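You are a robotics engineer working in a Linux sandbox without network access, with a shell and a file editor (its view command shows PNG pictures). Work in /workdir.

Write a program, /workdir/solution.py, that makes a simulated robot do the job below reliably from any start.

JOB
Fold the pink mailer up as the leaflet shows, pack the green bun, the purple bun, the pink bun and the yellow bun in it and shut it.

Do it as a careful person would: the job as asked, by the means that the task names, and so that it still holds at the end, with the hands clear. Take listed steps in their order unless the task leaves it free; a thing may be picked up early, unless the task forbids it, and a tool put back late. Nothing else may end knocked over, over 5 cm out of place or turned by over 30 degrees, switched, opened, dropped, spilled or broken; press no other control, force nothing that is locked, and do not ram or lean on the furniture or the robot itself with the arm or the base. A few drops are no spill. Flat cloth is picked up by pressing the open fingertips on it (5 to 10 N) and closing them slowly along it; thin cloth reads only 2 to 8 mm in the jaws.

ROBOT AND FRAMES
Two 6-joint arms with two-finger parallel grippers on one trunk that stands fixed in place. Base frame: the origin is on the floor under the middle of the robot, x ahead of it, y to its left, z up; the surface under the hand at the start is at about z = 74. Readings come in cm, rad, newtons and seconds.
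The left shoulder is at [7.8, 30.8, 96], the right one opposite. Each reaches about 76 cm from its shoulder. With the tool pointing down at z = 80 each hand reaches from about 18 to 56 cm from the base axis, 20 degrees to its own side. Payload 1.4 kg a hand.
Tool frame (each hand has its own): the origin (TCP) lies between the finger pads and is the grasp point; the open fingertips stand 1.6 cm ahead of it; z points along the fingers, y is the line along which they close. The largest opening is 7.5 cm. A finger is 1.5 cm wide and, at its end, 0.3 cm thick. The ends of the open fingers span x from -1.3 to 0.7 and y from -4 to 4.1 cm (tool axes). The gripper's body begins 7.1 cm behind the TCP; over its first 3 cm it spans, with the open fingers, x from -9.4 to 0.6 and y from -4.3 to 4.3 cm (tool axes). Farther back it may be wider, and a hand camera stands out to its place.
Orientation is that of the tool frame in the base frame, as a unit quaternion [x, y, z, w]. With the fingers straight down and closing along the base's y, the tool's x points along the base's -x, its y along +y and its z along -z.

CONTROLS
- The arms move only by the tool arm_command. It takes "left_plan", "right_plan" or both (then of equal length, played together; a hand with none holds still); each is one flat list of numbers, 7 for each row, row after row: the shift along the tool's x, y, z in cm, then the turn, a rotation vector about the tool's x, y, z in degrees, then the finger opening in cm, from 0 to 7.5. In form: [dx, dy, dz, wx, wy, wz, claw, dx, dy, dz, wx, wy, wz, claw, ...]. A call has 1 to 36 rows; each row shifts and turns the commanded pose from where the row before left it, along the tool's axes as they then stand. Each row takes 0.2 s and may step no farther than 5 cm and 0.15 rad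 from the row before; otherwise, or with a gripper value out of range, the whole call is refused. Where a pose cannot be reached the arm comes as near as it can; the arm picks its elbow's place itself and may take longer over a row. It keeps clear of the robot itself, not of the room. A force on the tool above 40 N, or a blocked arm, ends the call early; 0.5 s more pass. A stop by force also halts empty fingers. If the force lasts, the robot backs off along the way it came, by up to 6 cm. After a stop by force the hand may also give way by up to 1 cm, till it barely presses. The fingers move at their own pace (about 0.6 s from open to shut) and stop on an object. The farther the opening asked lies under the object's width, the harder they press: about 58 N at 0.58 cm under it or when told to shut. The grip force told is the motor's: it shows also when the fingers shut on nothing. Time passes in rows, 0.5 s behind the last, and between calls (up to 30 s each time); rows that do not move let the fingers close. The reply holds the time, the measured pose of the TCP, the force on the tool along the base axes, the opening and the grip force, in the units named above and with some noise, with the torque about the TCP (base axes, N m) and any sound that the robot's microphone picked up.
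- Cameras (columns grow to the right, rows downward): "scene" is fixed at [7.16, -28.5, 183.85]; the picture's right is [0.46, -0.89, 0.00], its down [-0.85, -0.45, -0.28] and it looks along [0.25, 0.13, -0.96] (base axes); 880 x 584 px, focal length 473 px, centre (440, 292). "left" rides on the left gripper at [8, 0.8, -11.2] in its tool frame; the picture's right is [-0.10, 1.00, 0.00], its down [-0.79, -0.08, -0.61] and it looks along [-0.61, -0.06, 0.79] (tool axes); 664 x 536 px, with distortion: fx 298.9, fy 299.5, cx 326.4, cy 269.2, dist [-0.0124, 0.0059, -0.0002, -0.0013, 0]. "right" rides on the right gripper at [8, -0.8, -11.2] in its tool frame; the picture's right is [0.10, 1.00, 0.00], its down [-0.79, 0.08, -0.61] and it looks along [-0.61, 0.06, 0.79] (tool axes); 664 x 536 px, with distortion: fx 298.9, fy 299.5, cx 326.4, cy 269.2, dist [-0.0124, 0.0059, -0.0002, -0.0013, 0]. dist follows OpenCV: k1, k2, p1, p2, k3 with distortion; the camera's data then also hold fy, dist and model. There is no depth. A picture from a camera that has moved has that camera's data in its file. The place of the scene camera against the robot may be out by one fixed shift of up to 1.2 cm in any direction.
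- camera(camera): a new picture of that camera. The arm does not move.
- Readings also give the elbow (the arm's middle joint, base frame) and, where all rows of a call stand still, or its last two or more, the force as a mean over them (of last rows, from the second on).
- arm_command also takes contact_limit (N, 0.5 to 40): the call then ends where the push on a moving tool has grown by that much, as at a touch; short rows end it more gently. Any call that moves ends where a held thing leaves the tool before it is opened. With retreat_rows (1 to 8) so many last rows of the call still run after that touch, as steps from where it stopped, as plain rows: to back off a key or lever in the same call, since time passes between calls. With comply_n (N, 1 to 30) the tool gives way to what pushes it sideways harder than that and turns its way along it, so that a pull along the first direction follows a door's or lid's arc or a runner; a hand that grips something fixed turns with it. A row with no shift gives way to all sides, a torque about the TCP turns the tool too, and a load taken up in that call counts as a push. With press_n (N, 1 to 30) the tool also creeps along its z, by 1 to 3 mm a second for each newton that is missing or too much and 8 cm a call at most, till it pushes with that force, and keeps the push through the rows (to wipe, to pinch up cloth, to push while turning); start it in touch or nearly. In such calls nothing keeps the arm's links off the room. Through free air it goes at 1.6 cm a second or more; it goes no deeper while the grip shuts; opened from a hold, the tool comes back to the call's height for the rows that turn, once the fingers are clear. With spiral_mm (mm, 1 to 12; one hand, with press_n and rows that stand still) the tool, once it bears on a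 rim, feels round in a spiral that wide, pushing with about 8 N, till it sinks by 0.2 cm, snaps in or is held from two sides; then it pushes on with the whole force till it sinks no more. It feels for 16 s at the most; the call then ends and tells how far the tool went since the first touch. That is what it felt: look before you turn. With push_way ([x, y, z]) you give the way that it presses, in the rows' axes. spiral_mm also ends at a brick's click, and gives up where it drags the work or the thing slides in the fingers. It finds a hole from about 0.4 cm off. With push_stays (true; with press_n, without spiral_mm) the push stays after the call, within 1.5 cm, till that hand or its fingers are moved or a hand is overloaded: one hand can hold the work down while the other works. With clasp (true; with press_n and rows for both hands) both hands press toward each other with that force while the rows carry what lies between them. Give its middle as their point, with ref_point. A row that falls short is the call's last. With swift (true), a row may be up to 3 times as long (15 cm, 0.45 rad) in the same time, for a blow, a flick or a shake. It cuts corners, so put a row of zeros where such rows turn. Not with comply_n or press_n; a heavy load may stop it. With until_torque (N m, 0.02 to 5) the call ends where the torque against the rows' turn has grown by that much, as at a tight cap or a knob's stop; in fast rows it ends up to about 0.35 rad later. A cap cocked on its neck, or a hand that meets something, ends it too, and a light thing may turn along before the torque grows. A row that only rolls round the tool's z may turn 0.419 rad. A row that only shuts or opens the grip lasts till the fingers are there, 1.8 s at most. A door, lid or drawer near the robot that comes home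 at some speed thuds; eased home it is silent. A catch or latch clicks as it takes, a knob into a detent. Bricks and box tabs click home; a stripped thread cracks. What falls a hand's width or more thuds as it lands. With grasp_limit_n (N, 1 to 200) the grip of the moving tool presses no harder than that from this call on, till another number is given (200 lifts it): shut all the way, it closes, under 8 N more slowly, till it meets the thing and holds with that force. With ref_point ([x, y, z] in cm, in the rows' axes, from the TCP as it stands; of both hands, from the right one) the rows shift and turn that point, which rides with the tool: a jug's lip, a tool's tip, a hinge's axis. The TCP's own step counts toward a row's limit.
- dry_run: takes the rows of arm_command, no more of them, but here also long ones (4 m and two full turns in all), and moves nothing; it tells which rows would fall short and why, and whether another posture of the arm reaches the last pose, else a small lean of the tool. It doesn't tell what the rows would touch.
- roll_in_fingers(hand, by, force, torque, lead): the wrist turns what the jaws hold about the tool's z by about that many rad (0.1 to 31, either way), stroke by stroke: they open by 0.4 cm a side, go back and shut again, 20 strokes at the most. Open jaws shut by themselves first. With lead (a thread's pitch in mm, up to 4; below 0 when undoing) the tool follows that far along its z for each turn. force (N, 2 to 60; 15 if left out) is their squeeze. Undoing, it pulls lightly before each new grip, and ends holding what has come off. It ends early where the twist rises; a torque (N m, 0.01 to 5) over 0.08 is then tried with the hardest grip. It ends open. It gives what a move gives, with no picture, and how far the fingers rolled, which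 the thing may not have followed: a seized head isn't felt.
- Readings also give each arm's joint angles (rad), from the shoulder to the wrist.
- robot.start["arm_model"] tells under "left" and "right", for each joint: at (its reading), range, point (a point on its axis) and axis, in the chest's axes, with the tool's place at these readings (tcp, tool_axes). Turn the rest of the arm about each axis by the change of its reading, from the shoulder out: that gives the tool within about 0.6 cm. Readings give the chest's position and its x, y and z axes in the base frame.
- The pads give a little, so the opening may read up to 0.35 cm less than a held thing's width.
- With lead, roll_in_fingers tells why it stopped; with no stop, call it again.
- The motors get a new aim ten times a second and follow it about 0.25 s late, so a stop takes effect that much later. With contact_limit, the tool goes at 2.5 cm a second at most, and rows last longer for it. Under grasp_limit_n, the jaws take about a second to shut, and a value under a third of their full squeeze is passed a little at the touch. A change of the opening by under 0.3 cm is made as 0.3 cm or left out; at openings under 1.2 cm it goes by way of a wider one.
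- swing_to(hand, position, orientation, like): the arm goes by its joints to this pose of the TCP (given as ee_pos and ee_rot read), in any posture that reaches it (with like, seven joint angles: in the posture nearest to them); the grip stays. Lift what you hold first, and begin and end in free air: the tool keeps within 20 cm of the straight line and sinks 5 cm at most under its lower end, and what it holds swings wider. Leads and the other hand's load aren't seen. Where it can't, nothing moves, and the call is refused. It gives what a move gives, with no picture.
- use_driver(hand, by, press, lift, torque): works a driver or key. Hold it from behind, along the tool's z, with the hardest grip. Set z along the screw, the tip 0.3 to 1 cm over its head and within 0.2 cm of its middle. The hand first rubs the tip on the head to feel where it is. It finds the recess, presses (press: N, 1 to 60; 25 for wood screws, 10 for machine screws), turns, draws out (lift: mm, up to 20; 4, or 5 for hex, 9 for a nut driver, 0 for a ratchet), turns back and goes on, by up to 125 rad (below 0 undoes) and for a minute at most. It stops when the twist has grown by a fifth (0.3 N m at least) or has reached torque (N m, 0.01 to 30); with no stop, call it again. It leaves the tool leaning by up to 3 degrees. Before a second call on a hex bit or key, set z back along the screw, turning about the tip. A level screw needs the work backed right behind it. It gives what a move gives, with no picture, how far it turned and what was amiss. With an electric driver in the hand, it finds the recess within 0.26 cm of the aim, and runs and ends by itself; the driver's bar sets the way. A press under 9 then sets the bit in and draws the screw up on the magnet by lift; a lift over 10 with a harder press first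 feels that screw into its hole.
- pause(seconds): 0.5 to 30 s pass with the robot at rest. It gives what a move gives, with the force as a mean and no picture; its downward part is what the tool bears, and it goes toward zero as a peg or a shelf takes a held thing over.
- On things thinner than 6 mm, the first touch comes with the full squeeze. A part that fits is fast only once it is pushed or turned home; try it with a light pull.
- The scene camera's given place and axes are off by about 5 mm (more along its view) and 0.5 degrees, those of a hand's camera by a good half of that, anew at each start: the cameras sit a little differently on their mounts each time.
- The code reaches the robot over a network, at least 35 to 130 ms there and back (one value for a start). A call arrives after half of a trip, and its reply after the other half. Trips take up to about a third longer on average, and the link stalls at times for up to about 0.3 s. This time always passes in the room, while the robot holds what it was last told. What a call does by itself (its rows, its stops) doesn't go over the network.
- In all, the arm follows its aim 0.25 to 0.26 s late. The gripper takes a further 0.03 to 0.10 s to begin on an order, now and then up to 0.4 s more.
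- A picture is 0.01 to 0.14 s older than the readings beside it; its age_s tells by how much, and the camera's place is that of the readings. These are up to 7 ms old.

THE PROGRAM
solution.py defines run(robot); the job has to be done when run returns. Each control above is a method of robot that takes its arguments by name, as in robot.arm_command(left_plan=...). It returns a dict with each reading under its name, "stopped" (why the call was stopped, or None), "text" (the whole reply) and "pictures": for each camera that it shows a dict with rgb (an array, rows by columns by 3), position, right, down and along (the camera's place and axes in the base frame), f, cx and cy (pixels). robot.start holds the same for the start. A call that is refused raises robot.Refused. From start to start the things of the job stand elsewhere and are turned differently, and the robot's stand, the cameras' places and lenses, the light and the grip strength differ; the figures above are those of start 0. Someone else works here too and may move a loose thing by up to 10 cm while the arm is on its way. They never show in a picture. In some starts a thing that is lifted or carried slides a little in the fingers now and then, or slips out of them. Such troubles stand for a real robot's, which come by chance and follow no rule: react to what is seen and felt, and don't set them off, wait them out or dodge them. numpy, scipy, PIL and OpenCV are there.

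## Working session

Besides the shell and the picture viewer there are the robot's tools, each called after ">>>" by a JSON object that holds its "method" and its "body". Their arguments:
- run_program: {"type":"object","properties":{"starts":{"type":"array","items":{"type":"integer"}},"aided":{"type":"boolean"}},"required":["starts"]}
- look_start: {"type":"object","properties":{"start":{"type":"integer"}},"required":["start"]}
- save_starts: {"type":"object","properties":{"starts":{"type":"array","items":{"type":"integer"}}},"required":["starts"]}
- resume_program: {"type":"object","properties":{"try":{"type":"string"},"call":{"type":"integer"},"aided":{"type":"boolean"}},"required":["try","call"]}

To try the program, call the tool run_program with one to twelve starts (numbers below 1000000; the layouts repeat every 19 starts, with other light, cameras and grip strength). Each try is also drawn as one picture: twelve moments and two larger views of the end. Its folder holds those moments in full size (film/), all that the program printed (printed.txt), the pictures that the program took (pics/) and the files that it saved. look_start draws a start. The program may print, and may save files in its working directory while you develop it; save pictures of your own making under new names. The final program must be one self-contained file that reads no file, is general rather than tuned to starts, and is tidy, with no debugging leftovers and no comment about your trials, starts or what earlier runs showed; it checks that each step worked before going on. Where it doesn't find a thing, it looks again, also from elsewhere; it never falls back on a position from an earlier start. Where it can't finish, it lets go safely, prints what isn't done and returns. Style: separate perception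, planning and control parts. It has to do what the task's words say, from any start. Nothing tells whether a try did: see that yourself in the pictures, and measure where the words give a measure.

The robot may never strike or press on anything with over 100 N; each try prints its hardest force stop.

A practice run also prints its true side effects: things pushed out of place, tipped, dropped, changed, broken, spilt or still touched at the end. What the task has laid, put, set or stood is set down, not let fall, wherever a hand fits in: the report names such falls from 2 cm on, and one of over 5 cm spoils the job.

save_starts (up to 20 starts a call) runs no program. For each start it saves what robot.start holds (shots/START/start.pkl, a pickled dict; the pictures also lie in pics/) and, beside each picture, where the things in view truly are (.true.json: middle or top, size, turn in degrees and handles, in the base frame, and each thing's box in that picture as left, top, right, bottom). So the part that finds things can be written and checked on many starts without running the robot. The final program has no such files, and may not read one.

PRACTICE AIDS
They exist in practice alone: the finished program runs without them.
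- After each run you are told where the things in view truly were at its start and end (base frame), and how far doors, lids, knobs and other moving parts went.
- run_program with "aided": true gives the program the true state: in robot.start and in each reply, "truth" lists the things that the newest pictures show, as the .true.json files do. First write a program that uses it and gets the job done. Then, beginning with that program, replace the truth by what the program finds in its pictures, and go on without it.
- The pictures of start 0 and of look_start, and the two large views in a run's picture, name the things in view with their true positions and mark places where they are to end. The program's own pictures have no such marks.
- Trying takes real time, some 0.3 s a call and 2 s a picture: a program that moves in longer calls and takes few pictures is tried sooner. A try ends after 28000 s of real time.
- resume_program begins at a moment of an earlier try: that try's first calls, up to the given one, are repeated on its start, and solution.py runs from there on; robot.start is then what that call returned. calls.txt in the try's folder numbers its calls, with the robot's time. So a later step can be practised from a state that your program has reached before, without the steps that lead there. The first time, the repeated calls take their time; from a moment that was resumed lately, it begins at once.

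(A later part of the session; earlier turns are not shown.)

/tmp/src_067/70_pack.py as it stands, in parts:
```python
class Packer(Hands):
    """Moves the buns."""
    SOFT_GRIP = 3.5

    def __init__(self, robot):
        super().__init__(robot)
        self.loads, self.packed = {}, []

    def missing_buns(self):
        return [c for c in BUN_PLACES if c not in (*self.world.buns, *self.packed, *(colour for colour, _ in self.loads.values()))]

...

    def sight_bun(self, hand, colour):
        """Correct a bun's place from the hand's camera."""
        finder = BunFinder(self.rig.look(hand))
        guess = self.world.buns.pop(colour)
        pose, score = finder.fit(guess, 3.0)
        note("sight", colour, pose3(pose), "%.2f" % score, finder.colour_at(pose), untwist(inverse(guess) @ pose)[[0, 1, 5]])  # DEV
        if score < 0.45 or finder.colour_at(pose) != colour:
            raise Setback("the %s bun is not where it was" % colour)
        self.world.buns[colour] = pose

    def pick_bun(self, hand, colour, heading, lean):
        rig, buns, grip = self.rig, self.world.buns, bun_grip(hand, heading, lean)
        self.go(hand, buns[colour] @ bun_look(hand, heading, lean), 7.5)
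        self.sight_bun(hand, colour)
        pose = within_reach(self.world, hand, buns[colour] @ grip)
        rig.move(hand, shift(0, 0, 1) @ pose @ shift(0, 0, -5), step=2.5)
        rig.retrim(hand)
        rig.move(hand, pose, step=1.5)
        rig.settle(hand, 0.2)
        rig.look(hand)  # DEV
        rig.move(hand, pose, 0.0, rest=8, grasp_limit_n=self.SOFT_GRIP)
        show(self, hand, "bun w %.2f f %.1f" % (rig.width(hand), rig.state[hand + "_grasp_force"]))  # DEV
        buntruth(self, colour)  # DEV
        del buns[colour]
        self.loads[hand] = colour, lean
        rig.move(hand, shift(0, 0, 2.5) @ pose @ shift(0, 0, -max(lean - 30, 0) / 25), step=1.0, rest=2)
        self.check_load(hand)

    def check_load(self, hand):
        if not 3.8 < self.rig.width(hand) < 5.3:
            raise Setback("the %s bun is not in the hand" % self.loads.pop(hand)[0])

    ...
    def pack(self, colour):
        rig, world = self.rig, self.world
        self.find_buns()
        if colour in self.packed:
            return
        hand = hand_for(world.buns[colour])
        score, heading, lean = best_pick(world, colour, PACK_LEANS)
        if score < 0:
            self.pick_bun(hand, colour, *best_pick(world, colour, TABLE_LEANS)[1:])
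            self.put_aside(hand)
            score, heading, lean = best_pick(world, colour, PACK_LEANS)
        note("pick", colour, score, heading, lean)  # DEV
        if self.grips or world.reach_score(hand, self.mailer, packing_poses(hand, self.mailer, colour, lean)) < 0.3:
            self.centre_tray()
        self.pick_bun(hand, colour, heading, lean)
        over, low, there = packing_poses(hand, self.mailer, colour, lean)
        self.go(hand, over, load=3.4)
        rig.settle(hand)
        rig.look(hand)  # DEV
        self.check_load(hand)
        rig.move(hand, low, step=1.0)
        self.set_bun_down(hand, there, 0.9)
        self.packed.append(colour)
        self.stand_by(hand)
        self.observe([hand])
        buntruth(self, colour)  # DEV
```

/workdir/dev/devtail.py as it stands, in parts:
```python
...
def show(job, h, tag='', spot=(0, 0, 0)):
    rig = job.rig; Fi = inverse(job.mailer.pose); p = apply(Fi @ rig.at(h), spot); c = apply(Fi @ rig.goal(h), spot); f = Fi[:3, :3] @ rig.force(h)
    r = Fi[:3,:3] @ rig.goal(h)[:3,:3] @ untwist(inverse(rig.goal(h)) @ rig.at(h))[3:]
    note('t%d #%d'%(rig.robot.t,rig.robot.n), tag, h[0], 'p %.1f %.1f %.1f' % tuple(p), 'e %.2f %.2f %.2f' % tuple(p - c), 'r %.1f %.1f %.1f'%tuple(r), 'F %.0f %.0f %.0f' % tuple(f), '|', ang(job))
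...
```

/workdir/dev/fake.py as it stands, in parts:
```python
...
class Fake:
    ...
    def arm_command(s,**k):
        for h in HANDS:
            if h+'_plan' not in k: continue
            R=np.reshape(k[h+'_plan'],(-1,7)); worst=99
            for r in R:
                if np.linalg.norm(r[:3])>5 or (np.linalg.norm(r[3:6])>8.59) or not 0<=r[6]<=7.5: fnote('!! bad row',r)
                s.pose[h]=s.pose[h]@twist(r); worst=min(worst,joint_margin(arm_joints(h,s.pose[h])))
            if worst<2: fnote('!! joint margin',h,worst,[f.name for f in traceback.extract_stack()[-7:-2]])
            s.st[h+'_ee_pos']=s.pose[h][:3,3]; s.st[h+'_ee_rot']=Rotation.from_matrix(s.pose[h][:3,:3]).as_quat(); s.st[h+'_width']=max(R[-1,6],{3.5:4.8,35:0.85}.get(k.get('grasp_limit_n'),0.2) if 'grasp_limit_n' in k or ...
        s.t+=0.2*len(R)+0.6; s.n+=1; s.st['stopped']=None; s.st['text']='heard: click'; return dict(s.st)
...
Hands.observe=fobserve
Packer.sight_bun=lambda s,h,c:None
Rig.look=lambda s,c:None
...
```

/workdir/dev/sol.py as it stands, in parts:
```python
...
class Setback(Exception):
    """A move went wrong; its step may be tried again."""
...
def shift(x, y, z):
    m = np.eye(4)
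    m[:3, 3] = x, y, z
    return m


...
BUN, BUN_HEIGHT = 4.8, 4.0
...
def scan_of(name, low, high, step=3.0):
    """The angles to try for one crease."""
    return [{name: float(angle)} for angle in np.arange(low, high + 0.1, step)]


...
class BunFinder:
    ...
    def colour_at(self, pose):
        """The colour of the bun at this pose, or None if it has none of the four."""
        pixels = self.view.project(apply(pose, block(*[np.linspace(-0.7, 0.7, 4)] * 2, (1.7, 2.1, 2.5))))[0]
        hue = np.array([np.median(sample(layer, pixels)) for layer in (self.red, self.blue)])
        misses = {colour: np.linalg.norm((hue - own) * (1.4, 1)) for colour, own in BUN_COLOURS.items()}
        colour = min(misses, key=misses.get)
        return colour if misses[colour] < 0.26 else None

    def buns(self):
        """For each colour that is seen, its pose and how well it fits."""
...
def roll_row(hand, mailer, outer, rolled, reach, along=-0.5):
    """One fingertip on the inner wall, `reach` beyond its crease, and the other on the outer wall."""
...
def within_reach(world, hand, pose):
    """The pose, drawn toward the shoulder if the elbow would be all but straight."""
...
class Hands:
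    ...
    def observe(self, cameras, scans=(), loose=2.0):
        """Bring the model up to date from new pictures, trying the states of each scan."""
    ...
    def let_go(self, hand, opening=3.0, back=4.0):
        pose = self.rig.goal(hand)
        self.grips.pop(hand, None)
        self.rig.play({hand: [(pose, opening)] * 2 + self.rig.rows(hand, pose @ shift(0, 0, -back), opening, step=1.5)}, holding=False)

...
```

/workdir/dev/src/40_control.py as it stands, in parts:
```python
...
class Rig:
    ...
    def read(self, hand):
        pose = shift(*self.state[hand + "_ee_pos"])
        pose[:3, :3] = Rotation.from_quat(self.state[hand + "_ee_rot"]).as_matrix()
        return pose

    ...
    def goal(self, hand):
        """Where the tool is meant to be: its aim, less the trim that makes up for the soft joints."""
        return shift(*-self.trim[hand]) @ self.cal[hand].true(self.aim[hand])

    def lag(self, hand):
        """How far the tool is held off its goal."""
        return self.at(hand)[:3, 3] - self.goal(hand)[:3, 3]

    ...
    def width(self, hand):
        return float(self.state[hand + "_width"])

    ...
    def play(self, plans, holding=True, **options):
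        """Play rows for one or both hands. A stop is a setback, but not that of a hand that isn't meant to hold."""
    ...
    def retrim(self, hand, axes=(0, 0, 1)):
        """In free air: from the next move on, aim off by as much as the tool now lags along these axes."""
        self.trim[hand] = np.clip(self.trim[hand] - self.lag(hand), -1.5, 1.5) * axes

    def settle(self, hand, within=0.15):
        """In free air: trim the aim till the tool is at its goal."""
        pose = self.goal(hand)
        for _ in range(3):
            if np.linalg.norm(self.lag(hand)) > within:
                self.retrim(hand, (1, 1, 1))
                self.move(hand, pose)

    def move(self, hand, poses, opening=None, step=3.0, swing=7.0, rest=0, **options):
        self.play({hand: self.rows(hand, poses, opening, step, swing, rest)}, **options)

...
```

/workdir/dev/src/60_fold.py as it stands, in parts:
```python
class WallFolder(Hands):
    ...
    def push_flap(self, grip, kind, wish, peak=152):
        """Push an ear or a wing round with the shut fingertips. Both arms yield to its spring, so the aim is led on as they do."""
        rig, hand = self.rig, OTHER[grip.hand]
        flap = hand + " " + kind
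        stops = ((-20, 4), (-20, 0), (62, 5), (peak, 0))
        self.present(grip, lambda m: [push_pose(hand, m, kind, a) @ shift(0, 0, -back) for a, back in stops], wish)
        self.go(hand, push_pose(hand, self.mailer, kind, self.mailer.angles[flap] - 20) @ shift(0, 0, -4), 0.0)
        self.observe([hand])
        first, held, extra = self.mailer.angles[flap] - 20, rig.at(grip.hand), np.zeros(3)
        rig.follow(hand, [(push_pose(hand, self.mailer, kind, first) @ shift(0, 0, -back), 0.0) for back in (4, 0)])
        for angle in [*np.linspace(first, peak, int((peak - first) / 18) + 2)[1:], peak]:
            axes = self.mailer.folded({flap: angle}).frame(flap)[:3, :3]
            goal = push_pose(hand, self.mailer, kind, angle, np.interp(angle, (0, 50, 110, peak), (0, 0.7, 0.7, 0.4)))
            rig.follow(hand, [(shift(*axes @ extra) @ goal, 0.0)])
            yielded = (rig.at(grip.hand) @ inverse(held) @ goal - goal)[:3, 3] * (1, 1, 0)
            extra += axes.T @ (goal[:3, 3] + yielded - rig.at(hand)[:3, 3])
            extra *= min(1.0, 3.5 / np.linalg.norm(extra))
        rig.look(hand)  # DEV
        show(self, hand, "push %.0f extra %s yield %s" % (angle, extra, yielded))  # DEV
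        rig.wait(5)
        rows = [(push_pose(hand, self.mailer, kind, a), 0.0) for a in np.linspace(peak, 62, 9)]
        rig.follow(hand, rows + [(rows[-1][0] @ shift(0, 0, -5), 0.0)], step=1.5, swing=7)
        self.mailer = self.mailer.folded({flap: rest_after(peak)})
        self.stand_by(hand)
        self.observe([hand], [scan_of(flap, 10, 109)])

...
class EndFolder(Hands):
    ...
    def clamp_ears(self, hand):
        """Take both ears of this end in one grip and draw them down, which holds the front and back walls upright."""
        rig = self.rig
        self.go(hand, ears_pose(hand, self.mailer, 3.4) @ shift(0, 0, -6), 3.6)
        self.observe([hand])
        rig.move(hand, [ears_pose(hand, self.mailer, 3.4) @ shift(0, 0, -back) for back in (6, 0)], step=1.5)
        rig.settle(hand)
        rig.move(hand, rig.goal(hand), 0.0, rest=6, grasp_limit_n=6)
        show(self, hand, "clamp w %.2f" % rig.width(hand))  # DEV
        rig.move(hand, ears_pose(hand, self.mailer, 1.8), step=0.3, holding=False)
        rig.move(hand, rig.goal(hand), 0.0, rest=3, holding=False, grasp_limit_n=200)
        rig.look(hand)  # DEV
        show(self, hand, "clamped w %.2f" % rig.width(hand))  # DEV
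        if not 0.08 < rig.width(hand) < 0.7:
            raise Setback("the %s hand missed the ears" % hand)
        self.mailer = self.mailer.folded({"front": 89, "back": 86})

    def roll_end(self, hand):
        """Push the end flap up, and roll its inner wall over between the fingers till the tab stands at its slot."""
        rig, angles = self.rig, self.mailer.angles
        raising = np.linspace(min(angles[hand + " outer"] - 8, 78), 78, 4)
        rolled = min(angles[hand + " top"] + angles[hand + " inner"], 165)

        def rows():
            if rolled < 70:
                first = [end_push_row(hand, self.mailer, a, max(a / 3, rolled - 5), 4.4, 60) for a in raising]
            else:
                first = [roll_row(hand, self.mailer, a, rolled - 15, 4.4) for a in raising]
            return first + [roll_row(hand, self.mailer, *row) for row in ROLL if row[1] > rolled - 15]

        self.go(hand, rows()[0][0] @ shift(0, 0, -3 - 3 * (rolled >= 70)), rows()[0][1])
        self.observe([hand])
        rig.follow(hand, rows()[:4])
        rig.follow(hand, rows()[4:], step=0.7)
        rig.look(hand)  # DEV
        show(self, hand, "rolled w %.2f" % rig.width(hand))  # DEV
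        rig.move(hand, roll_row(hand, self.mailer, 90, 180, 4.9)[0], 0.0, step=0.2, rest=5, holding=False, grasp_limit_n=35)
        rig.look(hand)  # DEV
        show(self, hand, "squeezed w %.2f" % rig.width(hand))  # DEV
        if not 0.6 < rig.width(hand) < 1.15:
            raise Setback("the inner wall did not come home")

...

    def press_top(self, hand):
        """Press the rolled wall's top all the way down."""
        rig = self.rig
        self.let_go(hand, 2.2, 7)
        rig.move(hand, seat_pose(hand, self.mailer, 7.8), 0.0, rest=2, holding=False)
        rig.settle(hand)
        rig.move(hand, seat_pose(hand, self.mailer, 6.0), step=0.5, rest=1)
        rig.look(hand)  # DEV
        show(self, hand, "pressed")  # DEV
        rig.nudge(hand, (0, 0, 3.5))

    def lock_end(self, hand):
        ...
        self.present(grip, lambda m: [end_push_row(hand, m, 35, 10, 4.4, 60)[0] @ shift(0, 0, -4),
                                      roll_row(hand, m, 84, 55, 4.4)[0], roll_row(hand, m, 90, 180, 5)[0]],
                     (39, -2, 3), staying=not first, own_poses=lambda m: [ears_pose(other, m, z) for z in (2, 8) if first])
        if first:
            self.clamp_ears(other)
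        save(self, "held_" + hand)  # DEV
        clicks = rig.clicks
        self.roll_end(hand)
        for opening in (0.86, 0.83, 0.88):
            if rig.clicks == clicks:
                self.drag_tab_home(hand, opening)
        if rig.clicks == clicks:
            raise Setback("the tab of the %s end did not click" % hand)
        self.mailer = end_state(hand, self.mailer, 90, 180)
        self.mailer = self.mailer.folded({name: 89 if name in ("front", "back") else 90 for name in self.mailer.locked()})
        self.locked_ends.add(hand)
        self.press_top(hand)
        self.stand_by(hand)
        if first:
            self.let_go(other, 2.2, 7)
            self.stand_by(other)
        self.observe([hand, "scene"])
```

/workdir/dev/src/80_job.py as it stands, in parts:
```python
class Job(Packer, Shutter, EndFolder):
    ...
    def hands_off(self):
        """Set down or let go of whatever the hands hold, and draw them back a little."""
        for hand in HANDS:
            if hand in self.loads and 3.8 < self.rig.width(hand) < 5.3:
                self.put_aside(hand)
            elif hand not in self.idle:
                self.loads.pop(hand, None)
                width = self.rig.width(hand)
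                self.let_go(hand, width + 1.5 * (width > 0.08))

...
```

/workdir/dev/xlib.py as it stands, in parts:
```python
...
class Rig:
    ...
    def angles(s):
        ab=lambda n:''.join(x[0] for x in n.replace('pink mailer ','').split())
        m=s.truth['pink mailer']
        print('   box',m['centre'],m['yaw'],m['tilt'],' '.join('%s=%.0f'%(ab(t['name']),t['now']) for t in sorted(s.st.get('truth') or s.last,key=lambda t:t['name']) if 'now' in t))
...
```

View /workdir/pics/m.png

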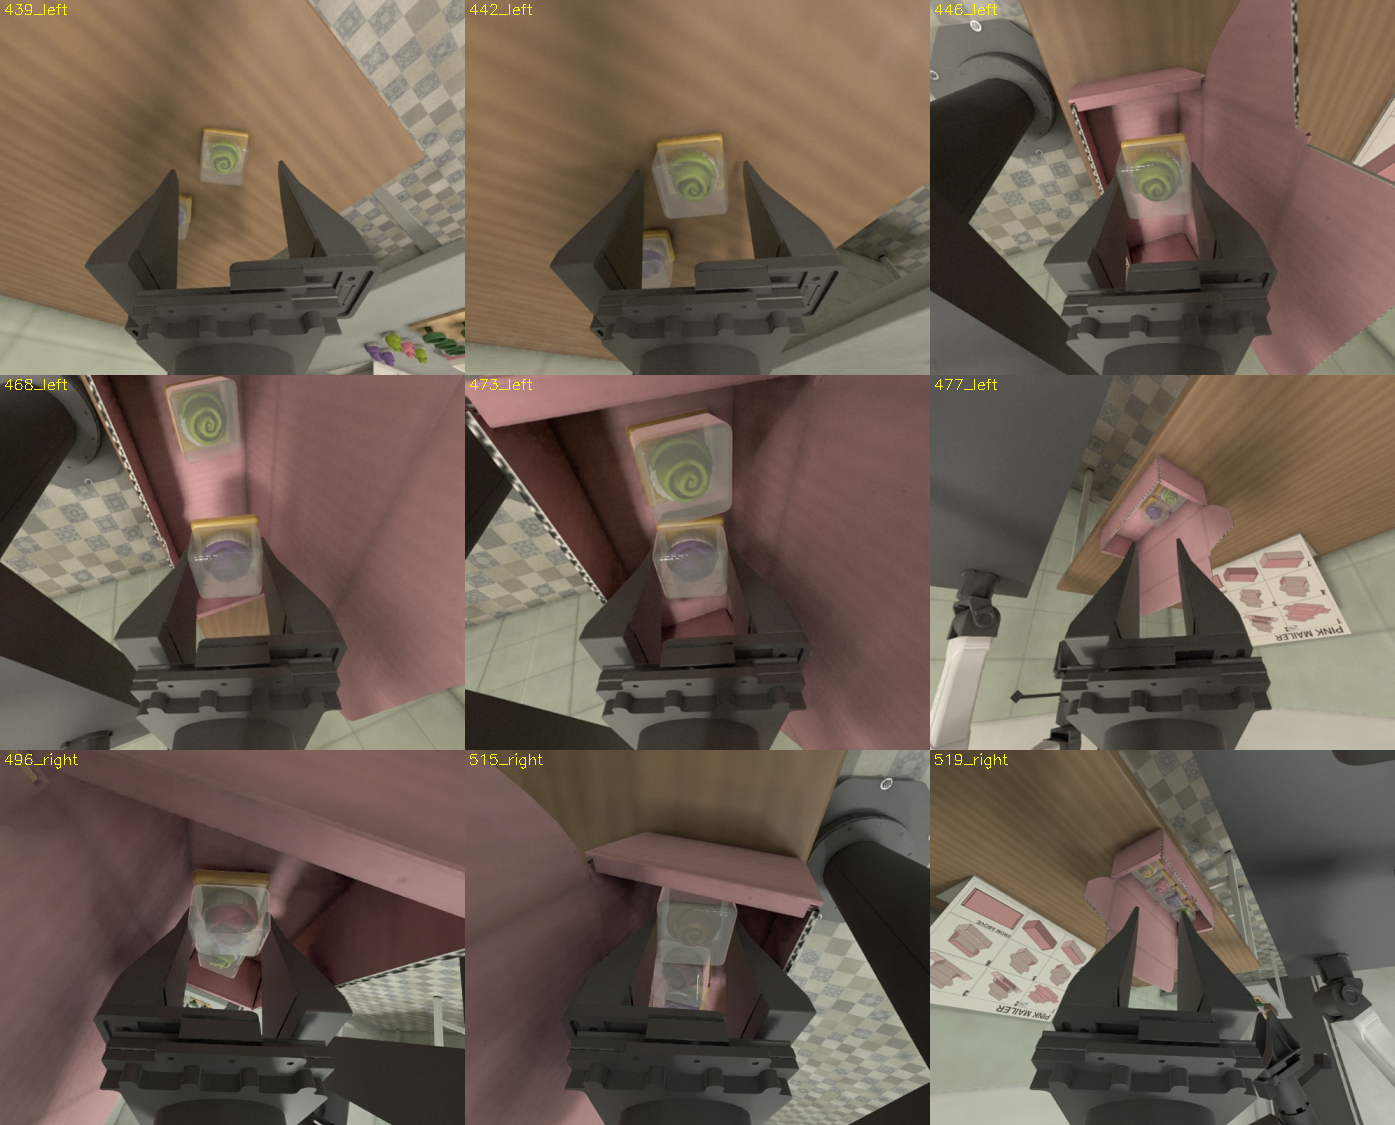

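```bash
cd /workdir/dev; cat > ed.py <<'EOF'
def sub(path, a, b):
    path='/workdir/dev/src/'+path if not path.endswith('.py') or '/' not in path and path[0].isdigit() else path
    s=open(path).read(); assert s.count(a)==1, (path,s.count(a),a); open(path,'w').write(s.replace(a,b))
def between(path, a, b, new):
    path='/workdir/dev/src/'+path
    s=open(path).read(); i=s.index(a); j=s.index(b,i) if b else len(s); open(path,'w').write(s[:i]+new+s[j:])
EOF
python3 - <<'EOF'
from ed import *
sub('60_fold.py','@ shift(0, 0, -6), 3.6)','@ shift(0, 0, -6), 3.0)')
sub('60_fold.py','raising = np.linspace(min(angles[hand + " outer"] - 8, 78), 78, 4)\n        rolled = min(angles[hand + " top"] + angles[hand + " inner"], 165)',
 'rolled = min(angles[hand + " top"] + angles[hand + " inner"], 165)\n        raising = np.linspace(min(angles[hand + " outer"] - 10, 22 if rolled < 70 else 78), 78, 4)')
between('60_fold.py','        rig.move(hand, roll_row(hand, self.mailer, 90, 180, 4.9)[0], 0.0, step=0.2','    def press_top','''        home = shift(0, 0, max(rig.lag(hand)[2], 0)) @ roll_row(hand, self.mailer, 90, 180, 4.9)[0]
        for lift, force in ((0.2, 35), (0.5, 45), (0.8, 55)):
            rig.move(hand, shift(0, 0, lift) @ home, 0.0, step=0.2, rest=6, holding=False, grasp_limit_n=force)
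            show(self, hand, "squeezed w %.2f" % rig.width(hand))  # DEV
            if 0.6 < rig.width(hand) < 1.15:
                return
        raise Setback("the inner wall did not come home")

    def drag_tab_home(self, hand, squeeze):
        """Slide the fingers down the doubled wall, which draws its tab into the slot."""
        rig, clicks = self.rig, self.rig.clicks
        top = shift(0, 0, 1.4) @ roll_row(hand, self.mailer, 90, 180, 4.9)[0]
        rig.play({hand: [(rig.goal(hand), 1.5)] * 2 + rig.rows(hand, top, 1.5, rest=1) + [(top, 0.0)] * 5}, holding=False, grasp_limit_n=squeeze)
        free = rig.force(hand)[2]
        show(self, hand, "drag top w %.2f g %.0f" % (rig.width(hand), rig.state[hand + "_grasp_force"]))  # DEV
        for depth in (0.6, 0.9, *np.arange(1.15, 2.5, 0.25)):
            if rig.clicks > clicks or rig.force(hand)[2] > min(31, free + 29):
                break
            rig.move(hand, shift(0, 0, -depth) @ top, step=0.25, rest=1, holding=False)
            show(self, hand, "drag %.1f w %.2f g %.0f" % (depth, rig.width(hand), rig.state[hand + "_grasp_force"]))  # DEV

''')
sub('60_fold.py','''        for opening in (0.86, 0.83, 0.88):
            if rig.clicks == clicks:
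                self.drag_tab_home(hand, opening)''','''        for squeeze in (10, 18, 6, 24):
            if rig.clicks == clicks:
                self.drag_tab_home(hand, squeeze)''')
sub('60_fold.py','self.let_go(other, 2.2, 7)','self.let_go(other, 1.2, 7)')
sub('60_fold.py','self.observe([hand], [scan_of(flap, 10, 109)])','self.observe([hand, "scene"], [scan_of(flap, 10, 109)])')
sub('70_pack.py','def sight_bun(self, hand, colour):\n        """Correct a bun\'s place from the hand\'s camera."""','def sight_bun(self, hand, colour, within):\n        """Correct a bun\'s place from the hand\'s camera, by so many cm at most."""')
sub('70_pack.py','if score < 0.45 or finder.colour_at(pose) != colour:','if score < 0.45 or finder.colour_at(pose) != colour or np.linalg.norm((pose - guess)[:3, 3]) > within:')
between('70_pack.py','        self.sight_bun(hand, colour)\n','        rig.move(hand, pose, 0.0, rest=8','''        self.sight_bun(hand, colour, 4.5)
        pose = within_reach(self.world, hand, buns[colour] @ grip)
        rig.move(hand, shift(0, 0, 0.4) @ pose @ shift(0, 0, -3.5), step=2.5)
        rig.retrim(hand)
        self.sight_bun(hand, colour, 1.0)
        rig.move(hand, pose, step=1.5)
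        rig.settle(hand, 0.2)
        self.sight_bun(hand, colour, 1.0)
''')
sub('70_pack.py','''    def check_load(self, hand):
        if not 3.8 < self.rig.width(hand) < 5.3:''','''    def holds_bun(self, hand):
        return hand in self.loads and 3.8 < self.rig.width(hand) < 6.3

    def check_load(self, hand):
        if not self.holds_bun(hand):''')
sub('70_pack.py','''        over, low, there = packing''','''        if rig.width(hand) > BUN + 0.35:
            raise Setback("the %s bun sits askew in the hand" % colour)
        over, low, there = packing''')
sub('70_pack.py','SOFT_GRIP = 3.5','SOFT_GRIP = 3.0')
sub('80_job.py','if hand in self.loads and 3.8 < self.rig.width(hand) < 5.3:','if self.holds_bun(hand):')
s=open('fake.py').read().replace("{3.5:4.8,35:0.85}","{3.0:4.8,35:0.85}").replace('lambda s,h,c:None','lambda s,h,c,w:None'); open('fake.py','w').write(s)
EOF
. ./env.sh; ./build.sh x_full.py; python3 fake.py 10
```

```text
10 ok t 708 calls 368 cpu 30
     ## raise the front and back walls 0 stand [36  8 10] [36.  8. 10.] 0.17
```

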